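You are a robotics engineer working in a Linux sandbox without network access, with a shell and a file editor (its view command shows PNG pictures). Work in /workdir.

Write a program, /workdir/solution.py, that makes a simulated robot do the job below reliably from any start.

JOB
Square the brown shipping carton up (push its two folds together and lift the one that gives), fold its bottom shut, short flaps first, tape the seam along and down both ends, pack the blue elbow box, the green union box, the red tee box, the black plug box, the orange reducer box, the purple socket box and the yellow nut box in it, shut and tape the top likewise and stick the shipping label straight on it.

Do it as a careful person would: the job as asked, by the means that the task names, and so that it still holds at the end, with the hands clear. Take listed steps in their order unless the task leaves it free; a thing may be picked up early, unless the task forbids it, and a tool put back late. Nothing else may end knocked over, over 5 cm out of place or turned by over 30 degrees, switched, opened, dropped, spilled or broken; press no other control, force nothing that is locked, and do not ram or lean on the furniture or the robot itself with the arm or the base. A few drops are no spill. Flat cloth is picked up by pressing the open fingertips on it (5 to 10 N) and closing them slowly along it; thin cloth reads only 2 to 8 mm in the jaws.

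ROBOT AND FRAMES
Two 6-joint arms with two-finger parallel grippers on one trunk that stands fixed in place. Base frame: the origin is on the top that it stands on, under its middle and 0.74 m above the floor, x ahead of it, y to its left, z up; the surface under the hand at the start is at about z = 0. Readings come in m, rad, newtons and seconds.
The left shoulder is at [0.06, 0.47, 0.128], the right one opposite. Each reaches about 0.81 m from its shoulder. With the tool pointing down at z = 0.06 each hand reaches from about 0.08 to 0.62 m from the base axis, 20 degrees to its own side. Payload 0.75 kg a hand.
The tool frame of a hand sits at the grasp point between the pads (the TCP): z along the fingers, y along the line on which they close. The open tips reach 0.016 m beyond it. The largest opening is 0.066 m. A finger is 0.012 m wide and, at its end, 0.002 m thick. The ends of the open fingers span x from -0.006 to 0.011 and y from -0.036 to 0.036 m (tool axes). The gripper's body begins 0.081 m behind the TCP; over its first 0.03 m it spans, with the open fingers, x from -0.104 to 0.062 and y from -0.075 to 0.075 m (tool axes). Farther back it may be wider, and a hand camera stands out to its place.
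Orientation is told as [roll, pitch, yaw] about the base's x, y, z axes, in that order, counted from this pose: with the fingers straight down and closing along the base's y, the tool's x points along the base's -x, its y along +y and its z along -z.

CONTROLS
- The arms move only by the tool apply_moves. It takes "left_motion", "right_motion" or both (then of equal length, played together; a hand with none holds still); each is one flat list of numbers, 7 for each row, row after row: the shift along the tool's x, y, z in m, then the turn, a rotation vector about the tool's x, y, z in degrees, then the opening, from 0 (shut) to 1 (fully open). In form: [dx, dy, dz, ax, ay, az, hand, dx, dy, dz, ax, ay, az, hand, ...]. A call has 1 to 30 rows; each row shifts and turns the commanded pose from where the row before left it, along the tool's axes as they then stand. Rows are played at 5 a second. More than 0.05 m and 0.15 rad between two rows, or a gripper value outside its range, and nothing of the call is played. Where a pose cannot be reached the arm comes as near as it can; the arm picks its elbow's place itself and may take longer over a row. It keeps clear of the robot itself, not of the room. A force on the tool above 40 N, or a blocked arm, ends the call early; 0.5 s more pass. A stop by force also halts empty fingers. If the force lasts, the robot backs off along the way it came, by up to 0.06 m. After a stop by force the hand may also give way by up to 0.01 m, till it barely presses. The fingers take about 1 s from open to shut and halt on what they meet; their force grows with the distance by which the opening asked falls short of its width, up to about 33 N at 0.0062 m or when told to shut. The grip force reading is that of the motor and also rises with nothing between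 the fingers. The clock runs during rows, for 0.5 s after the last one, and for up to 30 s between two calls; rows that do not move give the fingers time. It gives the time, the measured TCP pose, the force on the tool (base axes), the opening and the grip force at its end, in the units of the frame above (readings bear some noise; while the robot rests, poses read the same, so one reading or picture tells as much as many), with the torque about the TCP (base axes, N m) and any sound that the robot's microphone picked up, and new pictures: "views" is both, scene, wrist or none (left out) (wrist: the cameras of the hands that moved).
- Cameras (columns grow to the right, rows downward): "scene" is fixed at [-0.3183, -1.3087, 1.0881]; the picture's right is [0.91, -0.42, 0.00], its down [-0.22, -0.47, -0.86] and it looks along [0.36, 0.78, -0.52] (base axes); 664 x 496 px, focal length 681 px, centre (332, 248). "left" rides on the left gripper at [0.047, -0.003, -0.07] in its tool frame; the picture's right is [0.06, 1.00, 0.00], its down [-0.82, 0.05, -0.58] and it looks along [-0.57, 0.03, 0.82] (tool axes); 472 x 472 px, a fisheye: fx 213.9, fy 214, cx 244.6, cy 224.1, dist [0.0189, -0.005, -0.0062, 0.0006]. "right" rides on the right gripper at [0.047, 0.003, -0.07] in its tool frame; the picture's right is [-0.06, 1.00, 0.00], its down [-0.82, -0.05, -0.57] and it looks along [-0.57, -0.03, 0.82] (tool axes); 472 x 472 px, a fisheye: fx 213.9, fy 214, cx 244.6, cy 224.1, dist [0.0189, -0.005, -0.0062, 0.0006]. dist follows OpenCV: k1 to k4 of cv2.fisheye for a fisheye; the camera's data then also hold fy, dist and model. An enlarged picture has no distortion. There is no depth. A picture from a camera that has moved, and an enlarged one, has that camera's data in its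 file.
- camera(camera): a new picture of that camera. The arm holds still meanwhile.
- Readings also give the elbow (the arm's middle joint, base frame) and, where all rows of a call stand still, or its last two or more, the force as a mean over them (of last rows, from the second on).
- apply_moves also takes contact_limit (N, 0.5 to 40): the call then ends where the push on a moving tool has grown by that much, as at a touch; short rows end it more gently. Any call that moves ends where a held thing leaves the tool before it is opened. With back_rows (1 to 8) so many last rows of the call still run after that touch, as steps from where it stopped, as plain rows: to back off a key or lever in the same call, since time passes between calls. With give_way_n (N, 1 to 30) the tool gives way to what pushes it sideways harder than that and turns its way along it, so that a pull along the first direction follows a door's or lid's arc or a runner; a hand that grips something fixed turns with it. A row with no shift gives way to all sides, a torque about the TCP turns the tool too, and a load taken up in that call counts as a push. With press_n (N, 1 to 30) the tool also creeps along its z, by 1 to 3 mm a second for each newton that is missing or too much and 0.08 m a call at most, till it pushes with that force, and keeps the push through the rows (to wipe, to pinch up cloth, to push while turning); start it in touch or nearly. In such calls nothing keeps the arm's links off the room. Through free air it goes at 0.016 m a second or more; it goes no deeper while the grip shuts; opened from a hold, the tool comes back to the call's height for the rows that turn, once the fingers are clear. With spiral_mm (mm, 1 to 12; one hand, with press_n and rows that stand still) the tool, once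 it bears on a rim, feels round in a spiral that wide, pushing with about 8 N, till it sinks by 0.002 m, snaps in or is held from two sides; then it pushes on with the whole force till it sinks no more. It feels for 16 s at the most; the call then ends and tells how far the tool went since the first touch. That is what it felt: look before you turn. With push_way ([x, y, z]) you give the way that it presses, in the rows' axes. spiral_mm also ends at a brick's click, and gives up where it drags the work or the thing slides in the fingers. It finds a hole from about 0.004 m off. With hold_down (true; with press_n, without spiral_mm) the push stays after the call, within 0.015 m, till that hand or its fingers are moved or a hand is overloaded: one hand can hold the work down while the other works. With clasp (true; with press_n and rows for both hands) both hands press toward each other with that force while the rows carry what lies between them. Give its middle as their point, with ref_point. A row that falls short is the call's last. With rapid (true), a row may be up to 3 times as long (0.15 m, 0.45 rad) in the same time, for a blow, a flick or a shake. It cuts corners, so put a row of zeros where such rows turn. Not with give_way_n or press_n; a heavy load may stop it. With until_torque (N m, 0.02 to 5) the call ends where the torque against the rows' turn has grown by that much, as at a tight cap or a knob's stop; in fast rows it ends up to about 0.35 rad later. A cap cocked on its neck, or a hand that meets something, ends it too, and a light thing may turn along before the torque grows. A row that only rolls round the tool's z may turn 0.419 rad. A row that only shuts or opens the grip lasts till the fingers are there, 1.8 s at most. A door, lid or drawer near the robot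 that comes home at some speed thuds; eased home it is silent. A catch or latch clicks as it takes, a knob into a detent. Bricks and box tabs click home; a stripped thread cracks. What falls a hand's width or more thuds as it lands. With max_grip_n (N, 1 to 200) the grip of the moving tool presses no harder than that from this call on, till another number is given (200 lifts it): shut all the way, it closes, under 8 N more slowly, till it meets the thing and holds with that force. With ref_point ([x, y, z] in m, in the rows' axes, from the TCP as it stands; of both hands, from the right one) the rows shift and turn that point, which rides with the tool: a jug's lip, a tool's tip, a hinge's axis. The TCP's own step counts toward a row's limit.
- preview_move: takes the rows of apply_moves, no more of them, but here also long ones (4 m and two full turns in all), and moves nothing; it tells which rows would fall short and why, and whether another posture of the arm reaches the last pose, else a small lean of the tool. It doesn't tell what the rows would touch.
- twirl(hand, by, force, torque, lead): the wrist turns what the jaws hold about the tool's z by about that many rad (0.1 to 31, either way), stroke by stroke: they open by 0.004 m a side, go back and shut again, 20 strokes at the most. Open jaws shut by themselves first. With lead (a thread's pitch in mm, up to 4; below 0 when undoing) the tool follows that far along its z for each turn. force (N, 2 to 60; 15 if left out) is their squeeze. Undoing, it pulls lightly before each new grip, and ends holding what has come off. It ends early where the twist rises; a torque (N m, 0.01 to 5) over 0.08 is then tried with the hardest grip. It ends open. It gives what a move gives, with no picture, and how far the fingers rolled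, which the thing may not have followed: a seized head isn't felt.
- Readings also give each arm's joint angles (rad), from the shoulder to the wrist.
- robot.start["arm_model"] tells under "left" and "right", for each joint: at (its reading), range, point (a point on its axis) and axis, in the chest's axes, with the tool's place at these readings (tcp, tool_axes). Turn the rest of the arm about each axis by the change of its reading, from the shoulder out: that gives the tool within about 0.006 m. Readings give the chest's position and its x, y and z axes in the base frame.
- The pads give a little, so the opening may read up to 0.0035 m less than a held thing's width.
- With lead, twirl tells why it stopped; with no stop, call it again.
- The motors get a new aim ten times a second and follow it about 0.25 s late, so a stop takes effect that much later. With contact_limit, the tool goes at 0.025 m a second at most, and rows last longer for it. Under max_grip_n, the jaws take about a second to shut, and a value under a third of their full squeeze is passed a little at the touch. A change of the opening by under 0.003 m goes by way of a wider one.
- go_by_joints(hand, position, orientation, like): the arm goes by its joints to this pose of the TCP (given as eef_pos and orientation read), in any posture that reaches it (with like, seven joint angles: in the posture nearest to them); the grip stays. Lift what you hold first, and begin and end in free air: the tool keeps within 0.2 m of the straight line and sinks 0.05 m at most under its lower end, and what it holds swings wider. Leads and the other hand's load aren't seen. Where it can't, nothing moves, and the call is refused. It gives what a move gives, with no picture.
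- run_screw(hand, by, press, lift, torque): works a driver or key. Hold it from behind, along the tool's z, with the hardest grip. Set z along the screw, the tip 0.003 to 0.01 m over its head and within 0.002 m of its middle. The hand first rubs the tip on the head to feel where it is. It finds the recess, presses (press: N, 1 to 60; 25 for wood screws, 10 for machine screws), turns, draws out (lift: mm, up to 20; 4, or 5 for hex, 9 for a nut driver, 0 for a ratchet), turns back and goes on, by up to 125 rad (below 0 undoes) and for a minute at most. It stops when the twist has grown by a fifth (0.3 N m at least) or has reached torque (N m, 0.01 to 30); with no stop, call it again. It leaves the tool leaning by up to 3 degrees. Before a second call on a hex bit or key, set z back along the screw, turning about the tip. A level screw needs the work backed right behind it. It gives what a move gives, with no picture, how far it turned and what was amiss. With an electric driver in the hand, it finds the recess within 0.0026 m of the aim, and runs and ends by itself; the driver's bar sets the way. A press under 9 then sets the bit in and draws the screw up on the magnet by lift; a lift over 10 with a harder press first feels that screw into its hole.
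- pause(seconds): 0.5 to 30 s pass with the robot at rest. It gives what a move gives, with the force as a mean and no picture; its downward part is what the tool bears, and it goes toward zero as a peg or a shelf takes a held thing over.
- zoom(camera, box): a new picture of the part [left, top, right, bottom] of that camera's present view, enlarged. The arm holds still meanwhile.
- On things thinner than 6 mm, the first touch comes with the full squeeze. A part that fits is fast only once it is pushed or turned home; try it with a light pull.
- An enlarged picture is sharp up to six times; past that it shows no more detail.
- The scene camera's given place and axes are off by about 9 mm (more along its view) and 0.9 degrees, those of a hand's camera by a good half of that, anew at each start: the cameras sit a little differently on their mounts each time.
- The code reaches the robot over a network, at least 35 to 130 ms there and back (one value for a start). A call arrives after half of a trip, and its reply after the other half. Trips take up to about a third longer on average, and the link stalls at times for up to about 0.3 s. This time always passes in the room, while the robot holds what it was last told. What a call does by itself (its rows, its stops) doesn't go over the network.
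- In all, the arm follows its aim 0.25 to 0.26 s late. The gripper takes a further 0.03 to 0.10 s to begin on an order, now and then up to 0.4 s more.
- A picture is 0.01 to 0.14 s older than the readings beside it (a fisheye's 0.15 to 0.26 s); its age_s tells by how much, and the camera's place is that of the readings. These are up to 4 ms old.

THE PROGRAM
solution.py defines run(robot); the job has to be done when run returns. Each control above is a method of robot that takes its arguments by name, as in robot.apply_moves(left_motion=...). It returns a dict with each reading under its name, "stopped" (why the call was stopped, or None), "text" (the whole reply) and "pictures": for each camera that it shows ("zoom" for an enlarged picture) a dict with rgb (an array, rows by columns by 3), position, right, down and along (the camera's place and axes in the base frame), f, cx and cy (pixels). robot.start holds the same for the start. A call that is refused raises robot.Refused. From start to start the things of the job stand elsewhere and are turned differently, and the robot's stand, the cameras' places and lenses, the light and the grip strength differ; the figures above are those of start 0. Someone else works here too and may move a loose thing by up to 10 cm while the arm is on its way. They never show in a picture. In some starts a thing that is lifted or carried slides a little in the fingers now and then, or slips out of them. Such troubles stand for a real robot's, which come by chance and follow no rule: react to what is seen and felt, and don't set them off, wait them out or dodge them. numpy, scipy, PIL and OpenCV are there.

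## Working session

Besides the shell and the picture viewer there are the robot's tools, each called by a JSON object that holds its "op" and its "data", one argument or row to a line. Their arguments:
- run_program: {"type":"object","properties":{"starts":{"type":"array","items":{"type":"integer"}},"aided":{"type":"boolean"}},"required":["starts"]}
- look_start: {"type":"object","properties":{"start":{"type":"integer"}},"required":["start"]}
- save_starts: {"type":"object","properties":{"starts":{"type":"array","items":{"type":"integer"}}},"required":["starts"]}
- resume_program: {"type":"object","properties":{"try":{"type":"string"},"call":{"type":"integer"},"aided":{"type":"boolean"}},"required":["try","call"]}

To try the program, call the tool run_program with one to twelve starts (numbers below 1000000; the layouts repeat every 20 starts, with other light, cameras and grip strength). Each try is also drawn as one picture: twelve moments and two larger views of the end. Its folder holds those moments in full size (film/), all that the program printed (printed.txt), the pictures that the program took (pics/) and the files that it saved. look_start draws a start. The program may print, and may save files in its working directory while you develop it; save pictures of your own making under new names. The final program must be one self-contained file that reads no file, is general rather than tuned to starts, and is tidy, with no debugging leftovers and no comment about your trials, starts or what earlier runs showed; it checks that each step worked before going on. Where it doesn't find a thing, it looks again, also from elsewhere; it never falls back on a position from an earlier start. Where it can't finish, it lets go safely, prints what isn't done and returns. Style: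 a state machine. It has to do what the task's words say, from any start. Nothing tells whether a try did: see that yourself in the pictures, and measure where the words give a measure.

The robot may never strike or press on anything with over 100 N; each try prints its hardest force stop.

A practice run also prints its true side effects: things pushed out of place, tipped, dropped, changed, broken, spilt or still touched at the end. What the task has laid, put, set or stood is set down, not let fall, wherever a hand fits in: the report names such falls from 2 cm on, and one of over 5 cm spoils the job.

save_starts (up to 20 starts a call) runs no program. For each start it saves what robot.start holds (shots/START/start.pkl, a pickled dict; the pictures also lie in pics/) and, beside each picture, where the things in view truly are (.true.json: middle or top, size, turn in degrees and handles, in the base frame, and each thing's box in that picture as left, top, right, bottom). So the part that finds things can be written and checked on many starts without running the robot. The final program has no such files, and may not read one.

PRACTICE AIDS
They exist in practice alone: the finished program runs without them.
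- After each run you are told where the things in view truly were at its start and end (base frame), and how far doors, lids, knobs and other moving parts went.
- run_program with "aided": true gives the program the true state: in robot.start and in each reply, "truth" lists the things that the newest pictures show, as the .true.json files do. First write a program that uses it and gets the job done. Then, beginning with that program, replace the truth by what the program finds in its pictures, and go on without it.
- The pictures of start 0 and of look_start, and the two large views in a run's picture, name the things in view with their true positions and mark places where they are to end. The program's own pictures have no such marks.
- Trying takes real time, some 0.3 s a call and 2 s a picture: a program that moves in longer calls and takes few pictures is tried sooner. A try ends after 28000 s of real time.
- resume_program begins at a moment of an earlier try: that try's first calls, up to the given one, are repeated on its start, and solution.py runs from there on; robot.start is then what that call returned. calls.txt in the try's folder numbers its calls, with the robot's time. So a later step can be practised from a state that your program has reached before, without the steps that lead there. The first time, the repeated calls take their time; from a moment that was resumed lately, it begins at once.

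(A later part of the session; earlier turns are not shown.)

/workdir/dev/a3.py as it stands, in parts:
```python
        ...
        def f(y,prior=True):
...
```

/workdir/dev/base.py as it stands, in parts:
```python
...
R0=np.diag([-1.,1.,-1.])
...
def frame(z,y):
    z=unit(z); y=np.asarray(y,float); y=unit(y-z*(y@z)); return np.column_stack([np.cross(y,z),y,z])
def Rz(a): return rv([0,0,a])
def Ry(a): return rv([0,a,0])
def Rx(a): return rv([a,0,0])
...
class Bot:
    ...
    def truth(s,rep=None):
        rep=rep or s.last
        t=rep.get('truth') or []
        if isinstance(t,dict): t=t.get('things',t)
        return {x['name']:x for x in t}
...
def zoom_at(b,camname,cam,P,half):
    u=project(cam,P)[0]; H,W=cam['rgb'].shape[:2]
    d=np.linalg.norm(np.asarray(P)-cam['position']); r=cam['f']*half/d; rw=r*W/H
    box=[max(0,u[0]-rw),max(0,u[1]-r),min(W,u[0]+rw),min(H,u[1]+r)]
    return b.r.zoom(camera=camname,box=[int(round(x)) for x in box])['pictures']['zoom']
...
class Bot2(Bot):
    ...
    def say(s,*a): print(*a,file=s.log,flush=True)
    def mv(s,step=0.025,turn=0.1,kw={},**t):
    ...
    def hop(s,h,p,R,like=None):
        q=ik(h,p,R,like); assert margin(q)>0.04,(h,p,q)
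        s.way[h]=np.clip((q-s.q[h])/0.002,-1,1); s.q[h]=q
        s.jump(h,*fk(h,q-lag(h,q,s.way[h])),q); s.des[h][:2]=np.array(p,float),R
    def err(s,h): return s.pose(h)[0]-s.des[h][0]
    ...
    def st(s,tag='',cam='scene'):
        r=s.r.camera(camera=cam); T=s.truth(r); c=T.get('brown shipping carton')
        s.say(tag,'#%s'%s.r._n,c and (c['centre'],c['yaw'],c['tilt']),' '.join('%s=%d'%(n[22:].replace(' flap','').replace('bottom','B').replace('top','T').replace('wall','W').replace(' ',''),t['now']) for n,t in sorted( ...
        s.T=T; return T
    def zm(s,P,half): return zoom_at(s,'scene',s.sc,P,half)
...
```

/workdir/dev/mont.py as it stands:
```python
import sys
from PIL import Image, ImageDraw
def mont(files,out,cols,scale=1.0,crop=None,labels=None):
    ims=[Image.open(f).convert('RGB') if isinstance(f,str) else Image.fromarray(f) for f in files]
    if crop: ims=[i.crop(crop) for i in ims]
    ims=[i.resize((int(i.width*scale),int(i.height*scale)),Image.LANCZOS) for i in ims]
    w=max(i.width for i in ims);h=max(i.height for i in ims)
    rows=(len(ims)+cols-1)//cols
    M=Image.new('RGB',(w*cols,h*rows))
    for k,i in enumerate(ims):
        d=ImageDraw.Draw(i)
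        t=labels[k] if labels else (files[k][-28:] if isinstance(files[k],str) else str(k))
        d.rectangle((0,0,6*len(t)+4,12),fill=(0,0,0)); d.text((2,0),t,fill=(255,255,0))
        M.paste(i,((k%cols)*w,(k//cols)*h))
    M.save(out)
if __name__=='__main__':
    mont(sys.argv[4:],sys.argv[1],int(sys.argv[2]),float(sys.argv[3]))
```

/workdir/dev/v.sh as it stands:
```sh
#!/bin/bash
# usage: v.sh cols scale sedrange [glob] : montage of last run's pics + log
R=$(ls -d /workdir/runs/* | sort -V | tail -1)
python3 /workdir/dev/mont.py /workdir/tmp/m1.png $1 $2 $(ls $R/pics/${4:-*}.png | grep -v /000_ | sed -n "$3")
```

View /workdir/tmp/m1.png

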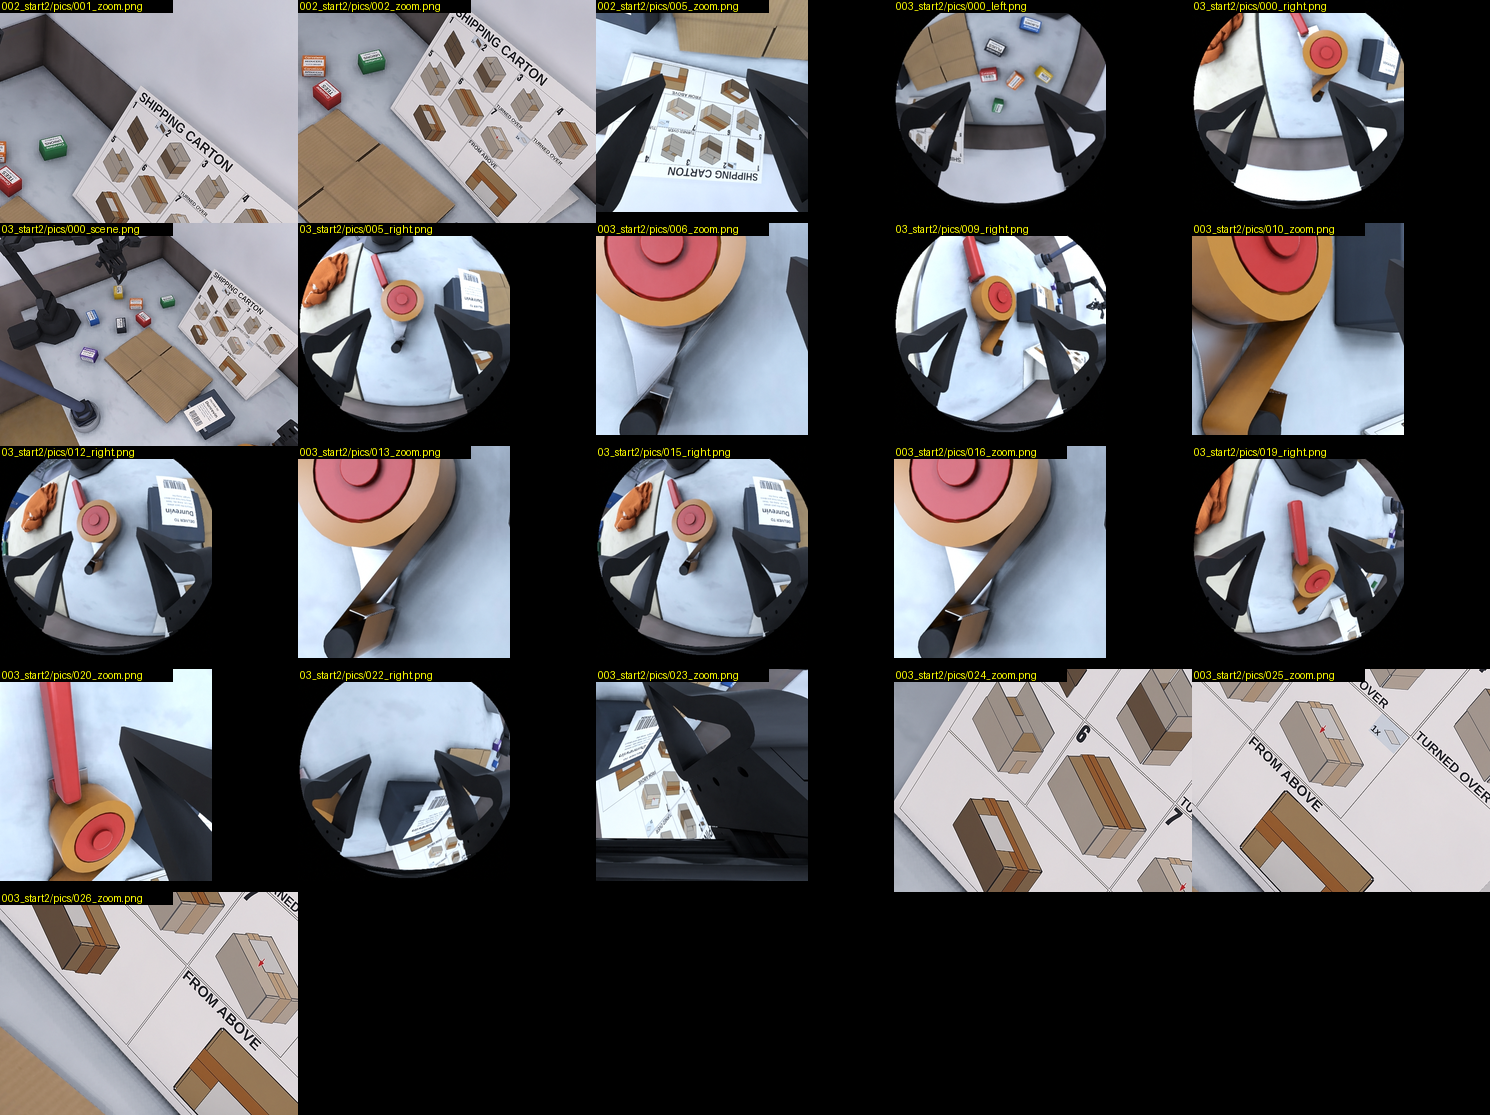

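```bash
cd /workdir; cat > tmp/t.py <<'E'
import json,numpy as np
for s in range(20):
    c=json.load(open(f'shots/{s}/pics/000_scene.json')); T={t['name']:t for t in json.load(open(f'shots/{s}/pics/000_scene.true.json'))['things']}
    for k in ('left','right'):
        for t in json.load(open(f'shots/{s}/pics/000_{k}.true.json'))['things']: T.setdefault(t['name'],t)
    g=T.get('red tape gun'); k=T['brown shipping carton']; f=T.get('label feeder')
    print(s,np.round(c['position'],2),round(c['f']),'gun',g and (g['centre'][:2],g['yaw'],g.get('box')),'cart',k['centre'][:2],k['yaw'],'feed',f and (f['centre'][:2],f['yaw']))
E
python3 tmp/t.py
```

```text
0 [-0.32 -1.31  1.09] 681 gun ([0.382, -0.39], -13.0, [376, 351, 517, 404]) cart [0.282, 0.129] -74.0 feed ([0.294, -0.219], -90.0)
1 [-0.76 -1.53  1.21] 681 gun None cart [0.18, 0.066] -86.0 feed None
2 [-0.01 -0.43  0.95] 614 gun ([0.337, -0.429], 22.0, [529, 489, 613, 496]) cart [0.307, 0.112] -79.0 feed ([0.366, -0.222], -94.0)
3 [ 0.04 -0.45  0.89] 479 gun None cart [0.335, 0.054] -92.0 feed None
4 [-0.03 -0.62  0.89] 542 gun ([0.375, -0.471], -7.0, [425, 410, 603, 496]) cart [0.308, 0.052] -83.0 feed ([0.124, -0.254], -58.0)
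5 [-0.16 -0.39  0.95] 681 gun ([0.351, -0.431], 7.0, [573, 440, 664, 496]) cart [0.374, 0.078] -87.0 feed ([0.348, -0.247], -90.0)
6 [0.03 0.03 1.1 ] 487 gun ([0.355, -0.391], 1.0, [492, 134, 552, 268]) cart [0.349, 0.099] -98.0 feed ([0.262, -0.24], -84.0)
7 [-0.19 -0.45  0.86] 654 gun ([0.377, -0.402], 4.0, [575, 380, 664, 463]) cart [0.316, 0.112] -82.0 feed ([0.24, -0.227], -85.0)
8 [-0.05  0.1   1.38] 681 gun None cart [0.359, 0.103] -95.0 feed None
9 [-0.17 -0.81  1.12] 681 gun ([0.357, -0.44], -7.0, [422, 411, 597, 496]) cart [0.369, 0.089] -98.0 feed ([0.28, -0.229], -104.0)
10 [-0.18 -0.57  0.82] 562 gun ([0.361, -0.424], 5.0, [515, 380, 599, 474]) cart [0.381, 0.106] -90.0 feed ([0.267, -0.228], -113.0)
11 [-0.1  -0.55  0.87] 667 gun ([0.455, -0.487], 1.0, [626, 471, 664, 496]) cart [0.348, 0.081] -84.0 feed ([0.398, -0.281], -101.0)
12 [-0.04 -0.52  0.89] 615 gun ([0.329, -0.403], 11.0, [509, 463, 585, 496]) cart [0.364, 0.108] -90.0 feed ([0.333, -0.233], -88.0)
13 [-0.34 -0.52  1.12] 681 gun None cart [0.344, 0.11] -91.0 feed None
14 [-0.11 -0.49  0.85] 678 gun ([0.343, -0.409], 3.0, [579, 484, 645, 496]) cart [0.33, 0.108] -102.0 feed ([0.369, -0.231], -89.0)
15 [-0.22 -0.46  1.16] 681 gun None cart [0.235, 0.057] -111.0 feed None
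16 [-0.   -0.57  0.91] 527 gun ([0.327, -0.381], 15.0, [444, 400, 501, 486]) cart [0.372, 0.179] -106.0 feed ([0.311, -0.169], -96.0)
17 [-0.48 -1.37  1.41] 681 gun None cart [0.337, 0.093] -91.0 feed None
18 [-0.03 -0.56  0.9 ] 537 gun ([0.465, -0.431], -5.0, [531, 430, 664, 487]) cart [0.332, 0.102] -83.0 feed ([0.356, -0.221], -85.0)
19 [-0.22 -0.49  0.9 ] 580 gun ([0.465, -0.364], 20.0, [585, 316, 664, 378]) cart [0.295, 0.059] -95.0 feed ([0.2, -0.278], -78.0)
```

```bash
cd /workdir; cat > dev/e4.py <<'E'
def run(robot):
    b=Bot2(robot)
    def gun(tag='',cam='scene'):
        T=b.truth(robot.camera(camera=cam)); g=T.get('red tape gun'); b.say(tag,g,b.last['right_width'],b.last['right_grasp_force'],b.last['right_contact_force'],b.last['right_ft_torque']); return g
    g=gun(); G=Rz(g['yaw']*D); c=np.array([*g['centre'][:2],0])
    Rd=frame(-Z,[0,1,0])
    b.hop('right',np.array([0.25,-0.68,0.25]),Rd)
    for x in (-0.09,0.0,0.11): b.zm(c+G@[x,0,0.05],0.07)
    b.zm(c+[0,0,0.05],0.17)
    R=G@Rd; P=c+G@[-0.07,-0.017,0.029]
    b.hop('right',P+0.1*Z,R); robot.camera(camera='right')
    b.mv(right=[(P,R,1)]); robot.camera(camera='right')
    b.mv(right=[(P,R,0),(P,R,0)]); gun('grip'); robot.camera(camera='right')
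    b.mv(right=[(P+0.1*Z,R,0)],step=0.01); gun('lift'); robot.camera(camera='right')
    b.last=robot.pause(seconds=3); gun('wait')
    b.say(b.last['text'])
E
cat dev/base.py dev/e4.py > solution.py
```

```text
(no output)
```

{"op": "run_program", "data": {
  "starts": [6],
  "aided": true
}}

```text
start 6: the program ran to its end; ended at 13 s after 18 calls; force stops 0; side effects: oc gun is still touched; picture: runs/011_start6/film.png
truly, at the start (base frame, m): brown shipping carton middle [0.349, 0.099, 0.002], turned -98.0 degrees; blue elbow box middle [0.578, 0.348, 0.018], turned -56.0 degrees; brown shipping carton inside top [0.305, 0.105, 0.079], turned -98.0 degrees; green union box middle [0.316, 0.399, 0.018], turned 119.0 degrees; red tee box middle [0.453, 0.318, 0.018], turned -164.0 degrees; black plug box middle [0.194, 0.311, 0.018], turned -46.0 degrees; orange reducer box middle [0.17, 0.091, 0.018], turned 84.0 degrees; purple socket box middle [0.362, 0.3, 0.018], turned 101.0 degrees; yellow nut box middle [0.232, 0.419, 0.018], turned 61.0 degrees; shipping label middle [0.237, -0.243, 0.075], turned -84.0 degrees; red tape gun middle [0.355, -0.391, 0.029], turned 1.0 degrees; label feeder middle [0.262, -0.24, 0.038], turned -84.0 degrees; orange t-shirt middle [0.23, -0.793, 0.026]; brown shipping carton left bottom flap middle [0.27, 0.146, 0.008], turned to 0.0 degrees (shut 90.0, open 0.0); brown shipping carton left wall middle [0.354, 0.134, 0.008], turned to 2.0 degrees (shut 90.0, open 0.0); brown shipping carton right top flap middle [0.407, -0.096, 0.004], turned to -0.0 degrees (shut 90.0, open 0.0)
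truly, at the end (base frame, m): brown shipping carton middle [0.349, 0.099, 0.002], turned -98.0 degrees; blue elbow box middle [0.578, 0.348, 0.018], turned -56.0 degrees; brown shipping carton inside top [0.305, 0.105, 0.079], turned -98.0 degrees; green union box middle [0.316, 0.399, 0.018], turned 119.0 degrees; red tee box middle [0.453, 0.318, 0.018], turned -164.0 degrees; black plug box middle [0.194, 0.311, 0.018], turned -46.0 degrees; orange reducer box middle [0.17, 0.091, 0.018], turned 84.0 degrees; purple socket box middle [0.362, 0.3, 0.018], turned 101.0 degrees; yellow nut box middle [0.232, 0.419, 0.018], turned 61.0 degrees; shipping label middle [0.237, -0.243, 0.075], turned -84.0 degrees; red tape gun middle [0.351, -0.387, 0.092], turned 4.0 degrees; label feeder middle [0.262, -0.24, 0.038], turned -84.0 degrees; brown shipping carton right top flap middle [0.407, -0.096, 0.004], turned to -0.0 degrees (shut 90.0, open 0.0); brown shipping carton back wall middle [0.328, -0.049, 0.011], turned to 178.0 degrees (shut 90.0, open 0.0); brown shipping carton back top flap middle [0.415, -0.062, 0.011], turned to 0.0 degrees (shut 90.0, open 0.0); brown shipping carton back bottom flap middle [0.24, -0.037, 0.011], turned to 0.0 degrees (shut 90.0, open 0.0)
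truly, parts that move: brown shipping carton left bottom flap turns from 90 (shut) to 0 (open) degrees: 0 at the start, 0 to 0 on the way, 0 at the end; brown shipping carton left wall turns from 90 (shut) to 0 (open) degrees: 2 at the start, 2 to 2 on the way, 2 at the end; brown shipping carton right top flap turns from 90 (shut) to 0 (open) degrees: -0 at the start, -0 to -0 on the way, -0 at the end; brown shipping carton front bottom flap turns from 90 (shut) to 0 (open) degrees: 0 at the start, 0 to 0 on the way, 0 at the end; brown shipping carton left top flap turns from 90 (shut) to 0 (open) degrees: 0 at the start, 0 to 0 on the way, 0 at the end; brown shipping carton right wall turns from 90 (shut) to 0 (open) degrees: 2 at the start, 2 to 2 on the way, 2 at the end; brown shipping carton back wall turns from 90 (shut) to 0 (open) degrees: 178 at the start, 178 to 178 on the way, 178 at the end; brown shipping carton back top flap turns from 90 (shut) to 0 (open) degrees: 0 at the start, 0 to 0 on the way, 0 at the end
```

```bash
cd /workdir; cat runs/011_start6/log.txt; dev/v.sh 2 1 '2,5p'; cp tmp/m1.png tmp/m2.png;  dev/v.sh 4 0.7 '6,20p'
```

```text
 {'name': 'red tape gun', 'centre': [0.355, -0.391, 0.029], 'size': [0.307, 0.125, 0.058], 'yaw': 1.0, 'tilt': 0, 'foot_top_z': [0.0, 0.058], 'handles': [[0.262, -0.41, 0.029]]} 0.0658 0.0 [-0.9, 0.7, 0.1] [0.04, 0.02, 0.0]
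grip {'name': 'red tape gun', 'centre': [0.355, -0.39, 0.029], 'size': [0.307, 0.125, 0.058], 'yaw': 1.0, 'tilt': 0, 'foot_top_z': [0.0, 0.058], 'handles': [[0.262, -0.409, 0.029]]} 0.0228 33.1 [0.4, 0.4, 9.8] [0.03, 0.32, -0.05]
lift {'name': 'red tape gun', 'centre': [0.35, -0.387, 0.091], 'size': [0.307, 0.125, 0.058], 'yaw': 4.0, 'tilt': 27, 'foot_top_z': [-0.007, 0.189], 'handles': [[0.269, -0.411, 0.134]]} 0.022 33.4 [1.6, -0.2, -12.8] [0.06, 0.05, -0.04]
wait {'name': 'red tape gun', 'centre': [0.351, -0.387, 0.092], 'size': [0.307, 0.125, 0.058], 'yaw': 4.0, 'tilt': 28, 'foot_top_z': [-0.008, 0.191], 'handles': [[0.27, -0.411, 0.136]]} 0.0217 32.8 [3.2, 1.0, -11.2] [0.0, 0.08, 0.01]
time_s: 13.4
left_eef_pos: [0.3145, 0.4845, 0.2408]
left_orientation: [0.002, 0.01, 0.0]
left_contact_force: [-2.6, -0.1, -2.9]
left_mean force: [-2.74, -0.24, -2.88]
left_ft_torque: [0.03, -0.31, 0.02]
left_width: 0.0662
left_grasp_force: 0.1
left_joint angles: [-0.056, -0.337, 0.0, 1.874, -0.002, 1.614, -0.056]
left_elbow: [0.0181, 0.4697, 0.429]
right_eef_pos: [0.2843, -0.4089, 0.1273]
right_orientation: [-0.003, 0.01, 0.017]
right_contact_force: [3.2, 1.0, -11.2]
right_mean force: [2.63, 0.79, -11.94]
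right_ft_torque: [0.0, 0.08, 0.01]
right_width: 0.0217
right_grasp_force: 32.8
right_joint angles: [0.267, -0.351, 0.0, 2.272, -0.002, 1.23, 0.25]
right_elbow: [0.0132, -0.4822, 0.4314]
chest position: [-0.0001, 0.0, 0.1279]
chest axes: [[1.0, 0.0, 0.0], [0.0, 1.0, 0.0], [0.0, 0.0, 1.0]]
```

View /workdir/tmp/m2.png

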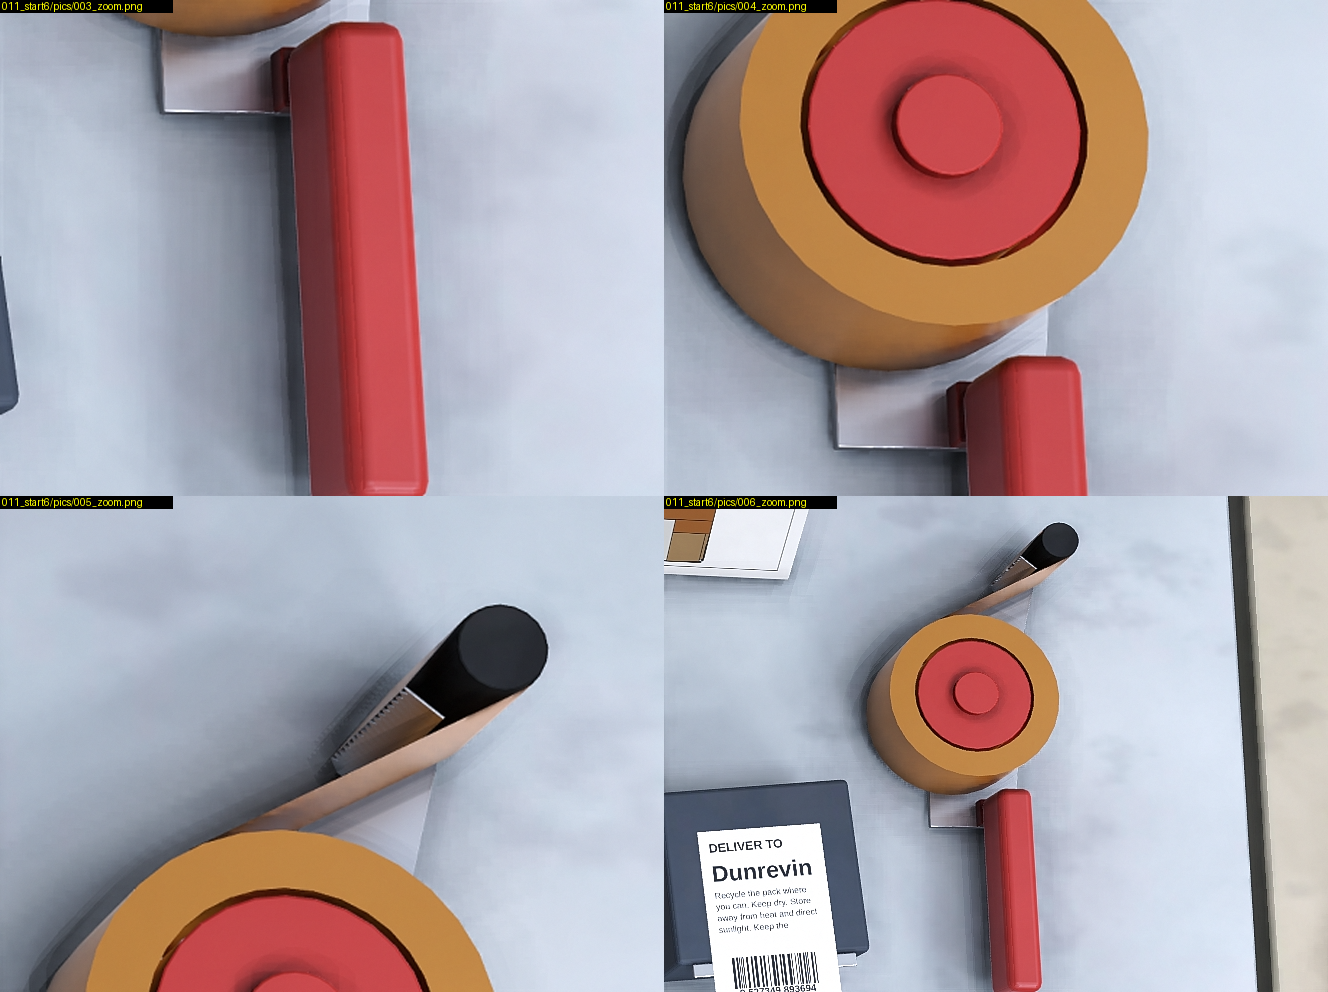

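View /workdir/tmp/m1.png

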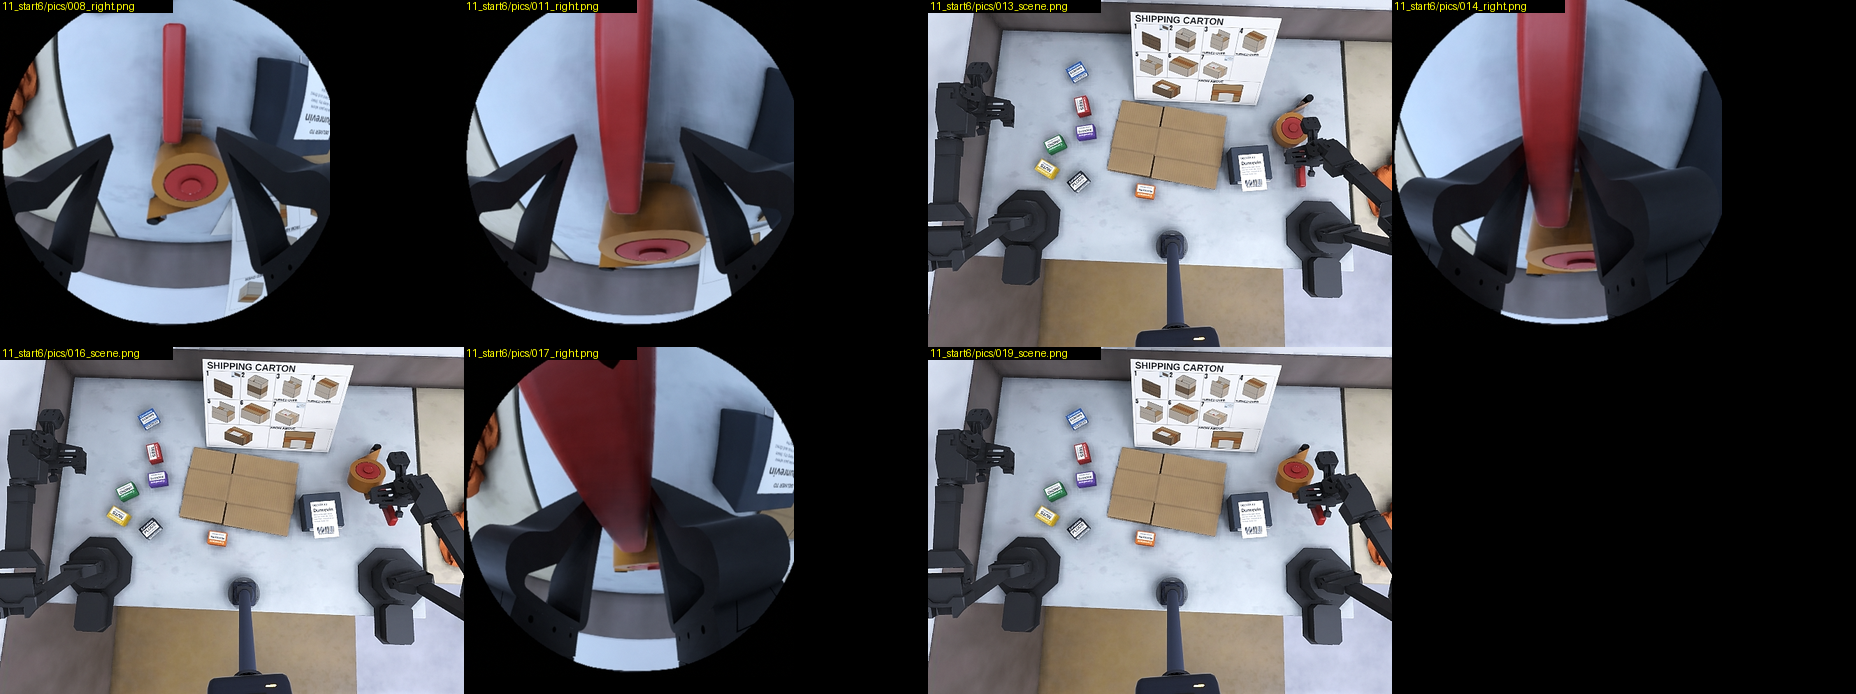

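```bash
cd /workdir
cat > tmp/t.py <<'E'
import json,numpy as np
def bp(n,u,v,z):
    c=json.load(open(f'runs/011_start6/pics/{n}_zoom.json'))
    d=np.array(c['along'])+np.array(c['right'])*(u-c['cx'])/c['f']+np.array(c['down'])*(v-c['cy'])/c['f']; p=np.array(c['position'])
    return p+d*(z-p[2])/d[2]
H=0.054
o=None
pts={'h_fl':('003',330,23,H),'h_fr':('003',402,24,H),'h_rl':('003',350,494,H),'h_rr':('003',429,490,H),'h_rl_bot':('003',310,492,0.012),'plate_rl':('003',163,113,0.002),'plate_r2':('003',290,115,0.002),
'hub':('004',950-664,125,0.058),'roll_l':('004',741-664,125,H),'roll_r':('004',1148-664,130,H),'roll_rear':('004',955-664,325,H),'roll_l_bot':('004',684-664,175,0.004),
'roller':('005',503,648-496,H),'roller_r':('005',548,650-496,H),'blade_tip':('005',407,688-496,H),'blade_root':('005',444,716-496,H),'blade_tip_bot':('005',333,762-496,0.004),'tape_a':('005',525,692-496,0.052),'tape_b':('005',262,830-496,0.052)}
for k,a in pts.items():
    p=bp(*a)-[0.355,-0.391,0]; t=np.radians(1); print(k,np.round([p[0]*np.cos(t)+p[1]*np.sin(t),-p[0]*np.sin(t)+p[1]*np.cos(t),p[2]],4))
E
python3 tmp/t.py
```

```text
h_fl [-0.0296 -0.0001  0.054 ]
h_fr [-0.0292 -0.0191  0.054 ]
h_rl [-0.155 -0.001  0.054]
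h_rr [-0.1532 -0.0215  0.054 ]
h_rl_bot [-0.1484 -0.0075  0.012 ]
plate_rl [-0.0427  0.0255  0.002 ]
plate_r2 [-0.0421 -0.0094  0.002 ]
hub [0.0312 0.0142 0.058 ]
roll_l [0.0305 0.0673 0.054 ]
roll_r [ 0.033  -0.0392  0.054 ]
roll_rear [-0.0215  0.013   0.054 ]
roll_l_bot [0.0321 0.066  0.004 ]
roller [ 0.1367 -0.0441  0.054 ]
roller_r [ 0.1365 -0.0559  0.054 ]
blade_tip [ 0.1247 -0.0186  0.054 ]
blade_root [ 0.1173 -0.028   0.054 ]
blade_tip_bot [ 0.1236 -0.019   0.004 ]
tape_a [ 0.1255 -0.0503  0.052 ]
tape_b [0.0852 0.0196 0.052 ]
```

```bash
cd /workdir
cat > dev/e4.py <<'E'
def run(robot):
    b=Bot2(robot)
    def gun(tag='',cam='scene'):
        T=b.truth(robot.camera(camera=cam)) if cam else b.truth(); g=T.get('red tape gun'); b.say(tag,g and (g['centre'],g['yaw'],g['tilt']),b.last['right_width'],b.last['right_grasp_force'],b.last['right_contact_force'],b.last['right_ft_torque']); return g
    Rd=frame(-Z,[0,1,0]); g=gun()
    for k,(x,z) in enumerate(((-0.05,0.029),(-0.04,0.024),(-0.05,0.02),(-0.06,0.02))):
        G=Rz(g['yaw']*D); c=np.array([*g['centre'][:2],0])
        R=G@Rd; P=c+G@[x,-0.017,z]
        if k==0: b.hop('right',P+0.1*Z,R)
        b.mv(right=[(P+0.05*Z,R,0.7),(P,R,0.7)]); robot.camera(camera='right')
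        b.mv(right=[(P,R,0),(P,R,0)]); gun(f'grip {x} {z}',None)
        b.mv(right=[(P+0.06*Z,R,0)],step=0.01); gun('lift',None)
        b.last=robot.pause(seconds=2); gun('wait',None)
        b.mv(right=[(P,R,0),(P,R,0.7),(P,R,0.7)],step=0.01); g=gun('down',None)
E
cat dev/base.py dev/e4.py > solution.py
```

```text
(no output)
```

{"op": "run_program", "data": {
  "starts": [6],
  "aided": true
}}

```text
start 6: the program ran to its end; ended at 40 s after 26 calls; force stops 0; side effects: none; picture: runs/012_start6/film.png
truly, at the start (base frame, m): brown shipping carton middle [0.349, 0.099, 0.002], turned -98.0 degrees; blue elbow box middle [0.578, 0.348, 0.018], turned -56.0 degrees; brown shipping carton inside top [0.305, 0.105, 0.079], turned -98.0 degrees; green union box middle [0.316, 0.399, 0.018], turned 119.0 degrees; red tee box middle [0.453, 0.318, 0.018], turned -164.0 degrees; black plug box middle [0.194, 0.311, 0.018], turned -46.0 degrees; orange reducer box middle [0.17, 0.091, 0.018], turned 84.0 degrees; purple socket box middle [0.362, 0.3, 0.018], turned 101.0 degrees; yellow nut box middle [0.232, 0.419, 0.018], turned 61.0 degrees; shipping label middle [0.237, -0.243, 0.075], turned -84.0 degrees; red tape gun middle [0.355, -0.391, 0.029], turned 1.0 degrees; label feeder middle [0.262, -0.24, 0.038], turned -84.0 degrees; orange t-shirt middle [0.23, -0.793, 0.026]; brown shipping carton left bottom flap middle [0.27, 0.146, 0.008], turned to 0.0 degrees (shut 90.0, open 0.0); brown shipping carton left wall middle [0.354, 0.134, 0.008], turned to 2.0 degrees (shut 90.0, open 0.0); brown shipping carton right top flap middle [0.407, -0.096, 0.004], turned to -0.0 degrees (shut 90.0, open 0.0)
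truly, at the end (base frame, m): brown shipping carton middle [0.349, 0.099, 0.002], turned -98.0 degrees; blue elbow box middle [0.578, 0.348, 0.018], turned -56.0 degrees; brown shipping carton inside top [0.305, 0.105, 0.079], turned -98.0 degrees; green union box middle [0.316, 0.399, 0.018], turned 119.0 degrees; red tee box middle [0.453, 0.318, 0.018], turned -164.0 degrees; black plug box middle [0.194, 0.311, 0.018], turned -46.0 degrees; orange reducer box middle [0.17, 0.091, 0.018], turned 84.0 degrees; purple socket box middle [0.362, 0.3, 0.018], turned 101.0 degrees; yellow nut box middle [0.232, 0.419, 0.018], turned 61.0 degrees; shipping label middle [0.237, -0.243, 0.075], turned -84.0 degrees; red tape gun middle [0.349, -0.387, 0.029], turned 22.0 degrees; label feeder middle [0.262, -0.24, 0.038], turned -84.0 degrees; brown shipping carton right top flap middle [0.407, -0.096, 0.004], turned to -0.0 degrees (shut 90.0, open 0.0); brown shipping carton back wall middle [0.328, -0.049, 0.011], turned to 178.0 degrees (shut 90.0, open 0.0); brown shipping carton back top flap middle [0.415, -0.062, 0.011], turned to 0.0 degrees (shut 90.0, open 0.0); orange t-shirt middle [0.23, -0.793, 0.026]
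truly, parts that move: brown shipping carton left bottom flap turns from 90 (shut) to 0 (open) degrees: 0 at the start, 0 to 0 on the way, 0 at the end; brown shipping carton left wall turns from 90 (shut) to 0 (open) degrees: 2 at the start, 2 to 2 on the way, 2 at the end; brown shipping carton right top flap turns from 90 (shut) to 0 (open) degrees: -0 at the start, -0 to -0 on the way, -0 at the end; brown shipping carton right wall turns from 90 (shut) to 0 (open) degrees: 2 at the start, 2 to 2 on the way, 2 at the end; brown shipping carton back wall turns from 90 (shut) to 0 (open) degrees: 178 at the start, 178 to 178 on the way, 178 at the end; brown shipping carton back top flap turns from 90 (shut) to 0 (open) degrees: 0 at the start, 0 to 0 on the way, 0 at the end; brown shipping carton back bottom flap turns from 90 (shut) to 0 (open) degrees: 0 at the start, 0 to 0 on the way, 0 at the end
```

```bash
cd /workdir; cat runs/012_start6/log.txt
```

```text
 ([0.355, -0.391, 0.029], 1.0, 0) 0.0658 0.0 [-0.9, 0.7, 0.1] [0.04, 0.02, 0.0]
grip -0.05 0.029 ([0.355, -0.39, 0.029], 1.0, 0) 0.0229 33.3 [-1.1, 0.1, 9.6] [0.04, 0.32, -0.01]
lift ([0.353, -0.387, 0.076], 6.0, 11) 0.0219 32.6 [1.4, -1.1, -13.0] [0.07, 0.11, 0.01]
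wait ([0.353, -0.387, 0.077], 6.0, 10) 0.0219 32.8 [3.5, -0.6, -12.5] [0.02, 0.08, -0.04]
down ([0.352, -0.388, 0.029], 6.0, 0) 0.046 0.0 [1.5, -0.3, 6.1] [-0.04, 0.28, -0.02]
grip -0.04 0.024 ([0.352, -0.389, 0.029], 6.0, 0) 0.0228 32.7 [2.2, -0.6, 10.1] [0.07, 0.41, -0.02]
lift ([0.351, -0.386, 0.073], 11.0, 16) 0.0217 33.0 [1.3, 0.1, -13.6] [-0.11, 0.01, 0.05]
wait ([0.352, -0.386, 0.072], 11.0, 18) 0.0217 33.4 [2.6, -0.8, -12.5] [-0.15, -0.02, 0.03]
down ([0.351, -0.387, 0.029], 12.0, 0) 0.0461 0.1 [1.3, -0.3, 6.9] [-0.06, 0.29, -0.01]
grip -0.05 0.02 ([0.351, -0.388, 0.029], 12.0, 0) 0.0227 33.2 [0.7, 0.1, 6.6] [-0.04, 0.08, -0.02]
lift ([0.348, -0.384, 0.067], 16.0, 20) 0.0214 32.7 [0.9, 1.6, -13.9] [-0.16, 0.0, 0.01]
wait ([0.349, -0.384, 0.068], 16.0, 21) 0.0211 33.2 [2.2, 0.1, -12.4] [-0.21, -0.01, 0.02]
down ([0.35, -0.387, 0.029], 17.0, 0) 0.0458 0.1 [1.8, -0.4, 6.0] [-0.1, 0.26, -0.03]
grip -0.06 0.02 ([0.35, -0.388, 0.029], 17.0, 0) 0.0225 32.7 [-1.0, 2.1, 9.3] [-0.17, 0.21, -0.01]
lift ([0.346, -0.384, 0.064], 21.0, 19) 0.0215 33.0 [0.3, 0.8, -13.7] [-0.13, -0.02, -0.01]
wait ([0.347, -0.383, 0.066], 21.0, 20) 0.0214 32.9 [3.2, -0.1, -11.8] [-0.12, -0.02, -0.01]
down ([0.349, -0.387, 0.029], 22.0, 0) 0.0458 0.0 [1.9, 0.1, 6.6] [-0.07, 0.3, -0.03]
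```

```bash
cd /workdir
cat > dev/e5.py <<'E'
ROLLER=np.array([0.1415,-0.0495,0]); GRIP=np.array([-0.05,-0.017,0])
def run(robot):
    b=Bot2(robot)
    def gun(tag='',cam=None):
        T=b.truth(robot.camera(camera=cam)) if cam else b.truth(); g=T.get('red tape gun'); b.say(tag,'#%d'%robot._n,g and (g['centre'],g['yaw'],g['tilt'],g['handles'],g['foot_top_z']),(b.err('right')*1000).round(),b.last['right_width'],b.last['right_contact_force'],b.last.get('sound'),[n for n in T if 'tape' in n]); return g
    g=gun('', 'scene'); G=Rz((g['yaw']-5)*D); c=np.array([*g['centre'][:2],0.029])
    R=G@R0; P=c+Rz(g['yaw']*D)@GRIP
    b.hop('right',P+0.1*Z,R)
    RL=frame([0,-np.cos(50*D),-np.sin(50*D)],[-1,0,0]); b.say(RL)
    b.hop('left',np.array([0.32,0.2,0.05]),RL)
    b.mv(right=[(P+0.05*Z,R,0.7),(P,R,0.7),(P,R,0),(P,R,0)]); gun('grip')
    b.mv(right=[(P+0.03*Z,R),(P+0.1*Z,Rx(35*D)@Ry(10*D)@R)],step=0.02); gun('lift')
    U=np.column_stack([-Z,[1,0,0],[0,-1,0]])
    def at(P,beta=0):
        Gq=Ry(beta*D)@U; return (np.array(P)+Gq@(GRIP-ROLLER),Gq@R0)
    b.mv(right=[(np.array([0.33,-0.25,0.3]),Rz(-20*D)@U@R0),at([0.38,0,0.07])]); gun('hover','scene')
    def look(P,half=0.06):
        cam=robot.camera(camera='left')['pictures']['left']; zoom_at(b,'left',cam,np.array(P),half)
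    look([0.38,0,0.07]); robot.camera(camera='right')
    for z in (0.04,0.03,0.024,0.018):
        b.mv(right=[at([0.38,0,z])],step=0.005); gun(z)
    look([0.38,0,0.03])
    for x in (0.36,0.33,0.30):
        b.mv(right=[at([x,0,0.018])],step=0.005); gun(x)
    look([0.33,0,0.03])
    b.mv(right=[at([0.28,0,0.04])],step=0.005); gun('up')
    look([0.31,0,0.03])
    b.mv(right=[at([0.26,0,0.018])],step=0.005); gun('down')
    for be in (20,40,50,60):
        b.mv(right=[at([0.26,0,0.018],be)],step=0.01); gun(be)
        if be>=40: look([0.28,0,0.03])
    b.mv(right=[at([0.24,0,0.06],60)],step=0.005); gun('off'); look([0.3,0,0.03],0.1)
    b.say(b.last['text']); b.st()
E
cat dev/base.py dev/e5.py > solution.py
```

```text
(no output)
```

{"op": "run_program", "data": {
  "starts": [6],
  "aided": true
}}

```text
start 6: the program ran to its end; ended at 38 s after 39 calls; force stops 0; side effects: oc gun is still touched; picture: runs/013_start6/film.png
truly, at the start (base frame, m): brown shipping carton middle [0.349, 0.099, 0.002], turned -98.0 degrees; blue elbow box middle [0.578, 0.348, 0.018], turned -56.0 degrees; brown shipping carton inside top [0.305, 0.105, 0.079], turned -98.0 degrees; green union box middle [0.316, 0.399, 0.018], turned 119.0 degrees; red tee box middle [0.453, 0.318, 0.018], turned -164.0 degrees; black plug box middle [0.194, 0.311, 0.018], turned -46.0 degrees; orange reducer box middle [0.17, 0.091, 0.018], turned 84.0 degrees; purple socket box middle [0.362, 0.3, 0.018], turned 101.0 degrees; yellow nut box middle [0.232, 0.419, 0.018], turned 61.0 degrees; shipping label middle [0.237, -0.243, 0.075], turned -84.0 degrees; red tape gun middle [0.355, -0.391, 0.029], turned 1.0 degrees; label feeder middle [0.262,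 -0.24, 0.038], turned -84.0 degrees; orange t-shirt middle [0.23, -0.793, 0.026]; brown shipping carton left bottom flap middle [0.27, 0.146, 0.008], turned to 0.0 degrees (shut 90.0, open 0.0); brown shipping carton left wall middle [0.354, 0.134, 0.008], turned to 2.0 degrees (shut 90.0, open 0.0); brown shipping carton right top flap middle [0.407, -0.096, 0.004], turned to -0.0 degrees (shut 90.0, open 0.0)
truly, at the end (base frame, m): brown shipping carton middle [0.349, 0.099, 0.002], turned -98.0 degrees; blue elbow box middle [0.578, 0.348, 0.018], turned -56.0 degrees; brown shipping carton inside top [0.304, 0.105, 0.079], turned -98.0 degrees; green union box middle [0.316, 0.399, 0.018], turned 119.0 degrees; red tee box middle [0.453, 0.318, 0.018], turned -164.0 degrees; black plug box middle [0.194, 0.311, 0.018], turned -46.0 degrees; orange reducer box middle [0.17, 0.091, 0.018], turned 84.0 degrees; purple socket box middle [0.362, 0.3, 0.018], turned 101.0 degrees; yellow nut box middle [0.232, 0.419, 0.018], turned 61.0 degrees; shipping label middle [0.237, -0.243, 0.075], turned -84.0 degrees; red tape gun middle [0.381, 0.008, 0.093], turned 177.0 degrees; brown shipping carton left bottom flap middle [0.27, 0.146, 0.008], turned to 0.0 degrees (shut 90.0, open 0.0); brown shipping carton left wall middle [0.354, 0.134, 0.008], turned to 2.0 degrees (shut 90.0, open 0.0); brown shipping carton front bottom flap middle [0.261, 0.112, 0.002], turned to 0.1 degrees (shut 90.0, open 0.0); brown shipping carton back top flap middle [0.415, -0.062, 0.011], turned to 0.0 degrees (shut 90.0, open 0.0); brown shipping carton left top flap middle [0.438, 0.122, 0.008], turned to 0.0 degrees (shut 90.0, open 0.0)
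truly, parts that move: brown shipping carton left bottom flap turns from 90 (shut) to 0 (open) degrees: 0 at the start, 0 to 0 on the way, 0 at the end; brown shipping carton left wall turns from 90 (shut) to 0 (open) degrees: 2 at the start, 2 to 2 on the way, 2 at the end; brown shipping carton right top flap turns from 90 (shut) to 0 (open) degrees: -0 at the start, -0 to -0 on the way, -0 at the end; brown shipping carton right wall turns from 90 (shut) to 0 (open) degrees: 2 at the start, 2 to 2 on the way, 2 at the end; brown shipping carton back wall turns from 90 (shut) to 0 (open) degrees: 178 at the start, 178 to 178 on the way, 178 at the end; brown shipping carton back top flap turns from 90 (shut) to 0 (open) degrees: 0 at the start, 0 to 0 on the way, 0 at the end; brown shipping carton front bottom flap turns from 90 (shut) to 0 (open) degrees: 0 at the start, 0 to 0.1 on the way, 0.1 at the end; brown shipping carton left top flap turns from 90 (shut) to 0 (open) degrees: 0 at the start, 0 to 0 on the way, 0 at the end
```

```bash
cd /workdir; cat runs/013_start6/log.txt | cut -c1-220; dev/v.sh 4 0.8 '1,20p' '*zoom'
```

```text
 #2 ([0.355, -0.391, 0.029], 1.0, 0, [[0.262, -0.41, 0.029]], [0.0, 0.058]) [0. 0. 0.] 0.0658 [-0.9, 0.7, 0.1] None ['red tape gun']
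[[ 0.     -1.      0.    ]
 [-0.766   0.     -0.6428]
 [ 0.6428  0.     -0.766 ]]
grip #5 ([0.355, -0.39, 0.029], 1.0, 0, [[0.262, -0.408, 0.029]], [0.0, 0.058]) [-1.  1. -1.] 0.0218 [-0.5, 0.7, 9.5] None ['red tape gun']
lift #6 ([0.35, -0.39, 0.12], 9.0, 36, [[0.26, -0.419, 0.133]], [0.027, 0.213]) [-2. -2. -3.] 0.0218 [-11.5, 3.3, -6.4] None ['red tape gun']
hover #8 ([0.425, 0.009, 0.195], 48.0, 95, [[0.4, 0.001, 0.286]], [0.035, 0.355]) [ -1.  -0. -11.] 0.0218 [-12.6, -10.4, -5.0] None ['red tape gun']
0.04 #12 ([0.423, 0.011, 0.17], 53.0, 96, [[0.399, 0.002, 0.262]], [0.01, 0.33]) [-2.  1. -5.] 0.0218 [1.4, 0.2, 4.6] None ['red tape gun']
0.03 #13 ([0.423, 0.011, 0.17], 57.0, 96, [[0.399, 0.001, 0.261]], [0.01, 0.33]) [-2.  1.  5.] 0.0218 [0.7, 0.7, 7.2] None ['red tape gun']
0.024 #14 ([0.423, 0.012, 0.17], 58.0, 96, [[0.4, 0.001, 0.261]], [0.01, 0.33]) [-1.  1. 10.] 0.0218 [3.2, 1.3, 11.0] None ['red tape gun']
0.018 #15 ([0.424, 0.012, 0.17], 58.0, 96, [[0.4, 0.001, 0.261]], [0.01, 0.33]) [-1.  1. 16.] 0.0218 [3.2, 1.8, 14.1] None ['red tape gun']
0.36 #18 ([0.406, 0.009, 0.17], 52.0, 96, [[0.381, -0.001, 0.262]], [0.01, 0.331]) [ 1. -1. 16.] 0.0218 [11.9, 8.0, 3.4] None ['red tape gun']
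0.33 #19 ([0.375, 0.01, 0.17], 52.0, 96, [[0.35, -0.001, 0.262]], [0.01, 0.331]) [ 0. -0. 16.] 0.0218 [11.5, 7.5, 3.7] None ['red tape gun']
0.3 #20 ([0.346, 0.009, 0.171], 52.0, 96, [[0.32, -0.001, 0.262]], [0.01, 0.331]) [ 1. -1. 16.] 0.0218 [11.1, 8.4, 3.5] None ['red tape gun']
up #23 ([0.324, 0.009, 0.17], 51.0, 94, [[0.301, 0.002, 0.262]], [0.011, 0.328]) [ 0.  2. -7.] 0.0218 [11.7, 10.3, -5.9] None ['red tape gun']
down #26 ([0.307, 0.012, 0.169], 63.0, 97, [[0.284, 0.0, 0.261]], [0.01, 0.329]) [ 4.  2. 14.] 0.0218 [8.7, 6.9, 15.8] None ['red tape gun']
20 #27 ([0.347, 0.01, 0.14], 163.0, 96, [[0.364, 0.0, 0.233]], [-0.028, 0.307]) [ 3.  0. 12.] 0.0223 [-6.8, -6.3, 8.7] None ['red tape gun']
40 #28 ([0.377, 0.011, 0.101], 173.0, 94, [[0.425, 0.003, 0.182]], [-0.057, 0.259]) [-1.  2. 12.] 0.0223 [-9.9, -5.2, 10.4] None ['red tape gun']
50 #31 ([0.391, 0.011, 0.098], 175.0, 92, [[0.453, 0.005, 0.17]], [-0.048, 0.244]) [ 2.  3. 32.] 0.0223 [-8.8, -3.8, 20.9] None ['red tape gun']
60 #34 ([0.41, 0.008, 0.091], 174.0, 93, [[0.486, -0.001, 0.147]], [-0.034, 0.215]) [15. -2. 47.] 0.0231 [-4.9, -4.9, 26.3] None ['red tape gun']
off #37 ([0.381, 0.008, 0.093], 177.0, 90, [[0.453, 0.004, 0.154]], [-0.038, 0.223]) [ 3.  1. 10.] 0.0226 [14.7, 8.1, -2.8] None ['red tape gun']
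time_s: 38.3
left_eef_pos: [0.3168, 0.2011, 0.045]
left_orientation: [0.017, 0.691, 1.583]
left_contact_force: [-1.8, 1.0, 1.6]
left_ft_torque: [-0.02, -0.02, -0.09]
left_width: 0.0662
left_grasp_force: 0.1
left_joint angles: [0.501, 0.11, 0.0, 2.288, 1.08, 0.695, 1.23]
left_elbow: [0.1404, 0.4265, 0.4181]
right_eef_pos: [0.4248, 0.0009, 0.1373]
right_orientation: [-1.59, 0.522, 3.123]
right_contact_force: [14.7, 8.1, -2.8]
right_ft_torque: [0.29, 0.12, 0.05]
right_width: 0.0226
right_grasp_force: 33.1
right_joint angles: [0.642, 0.644, 0.0, 1.648, 2.051, 1.11, 1.777]
right_elbow: [0.242, -0.3334, 0.3356]
right joints allow a turn about the tool's z of: [1.222, -4.712]
chest position: [-0.0001, 0.0, 0.1279]
chest axes: [[1.0, 0.0, 0.0], [0.0, 1.0, 0.0], [0.0, 0.0, 1.0]]
 #40 ([0.349, 0.099, 0.002], -98.0, 0) backT=0 frontB=0 leftB=0 leftT=0 leftW=2
```

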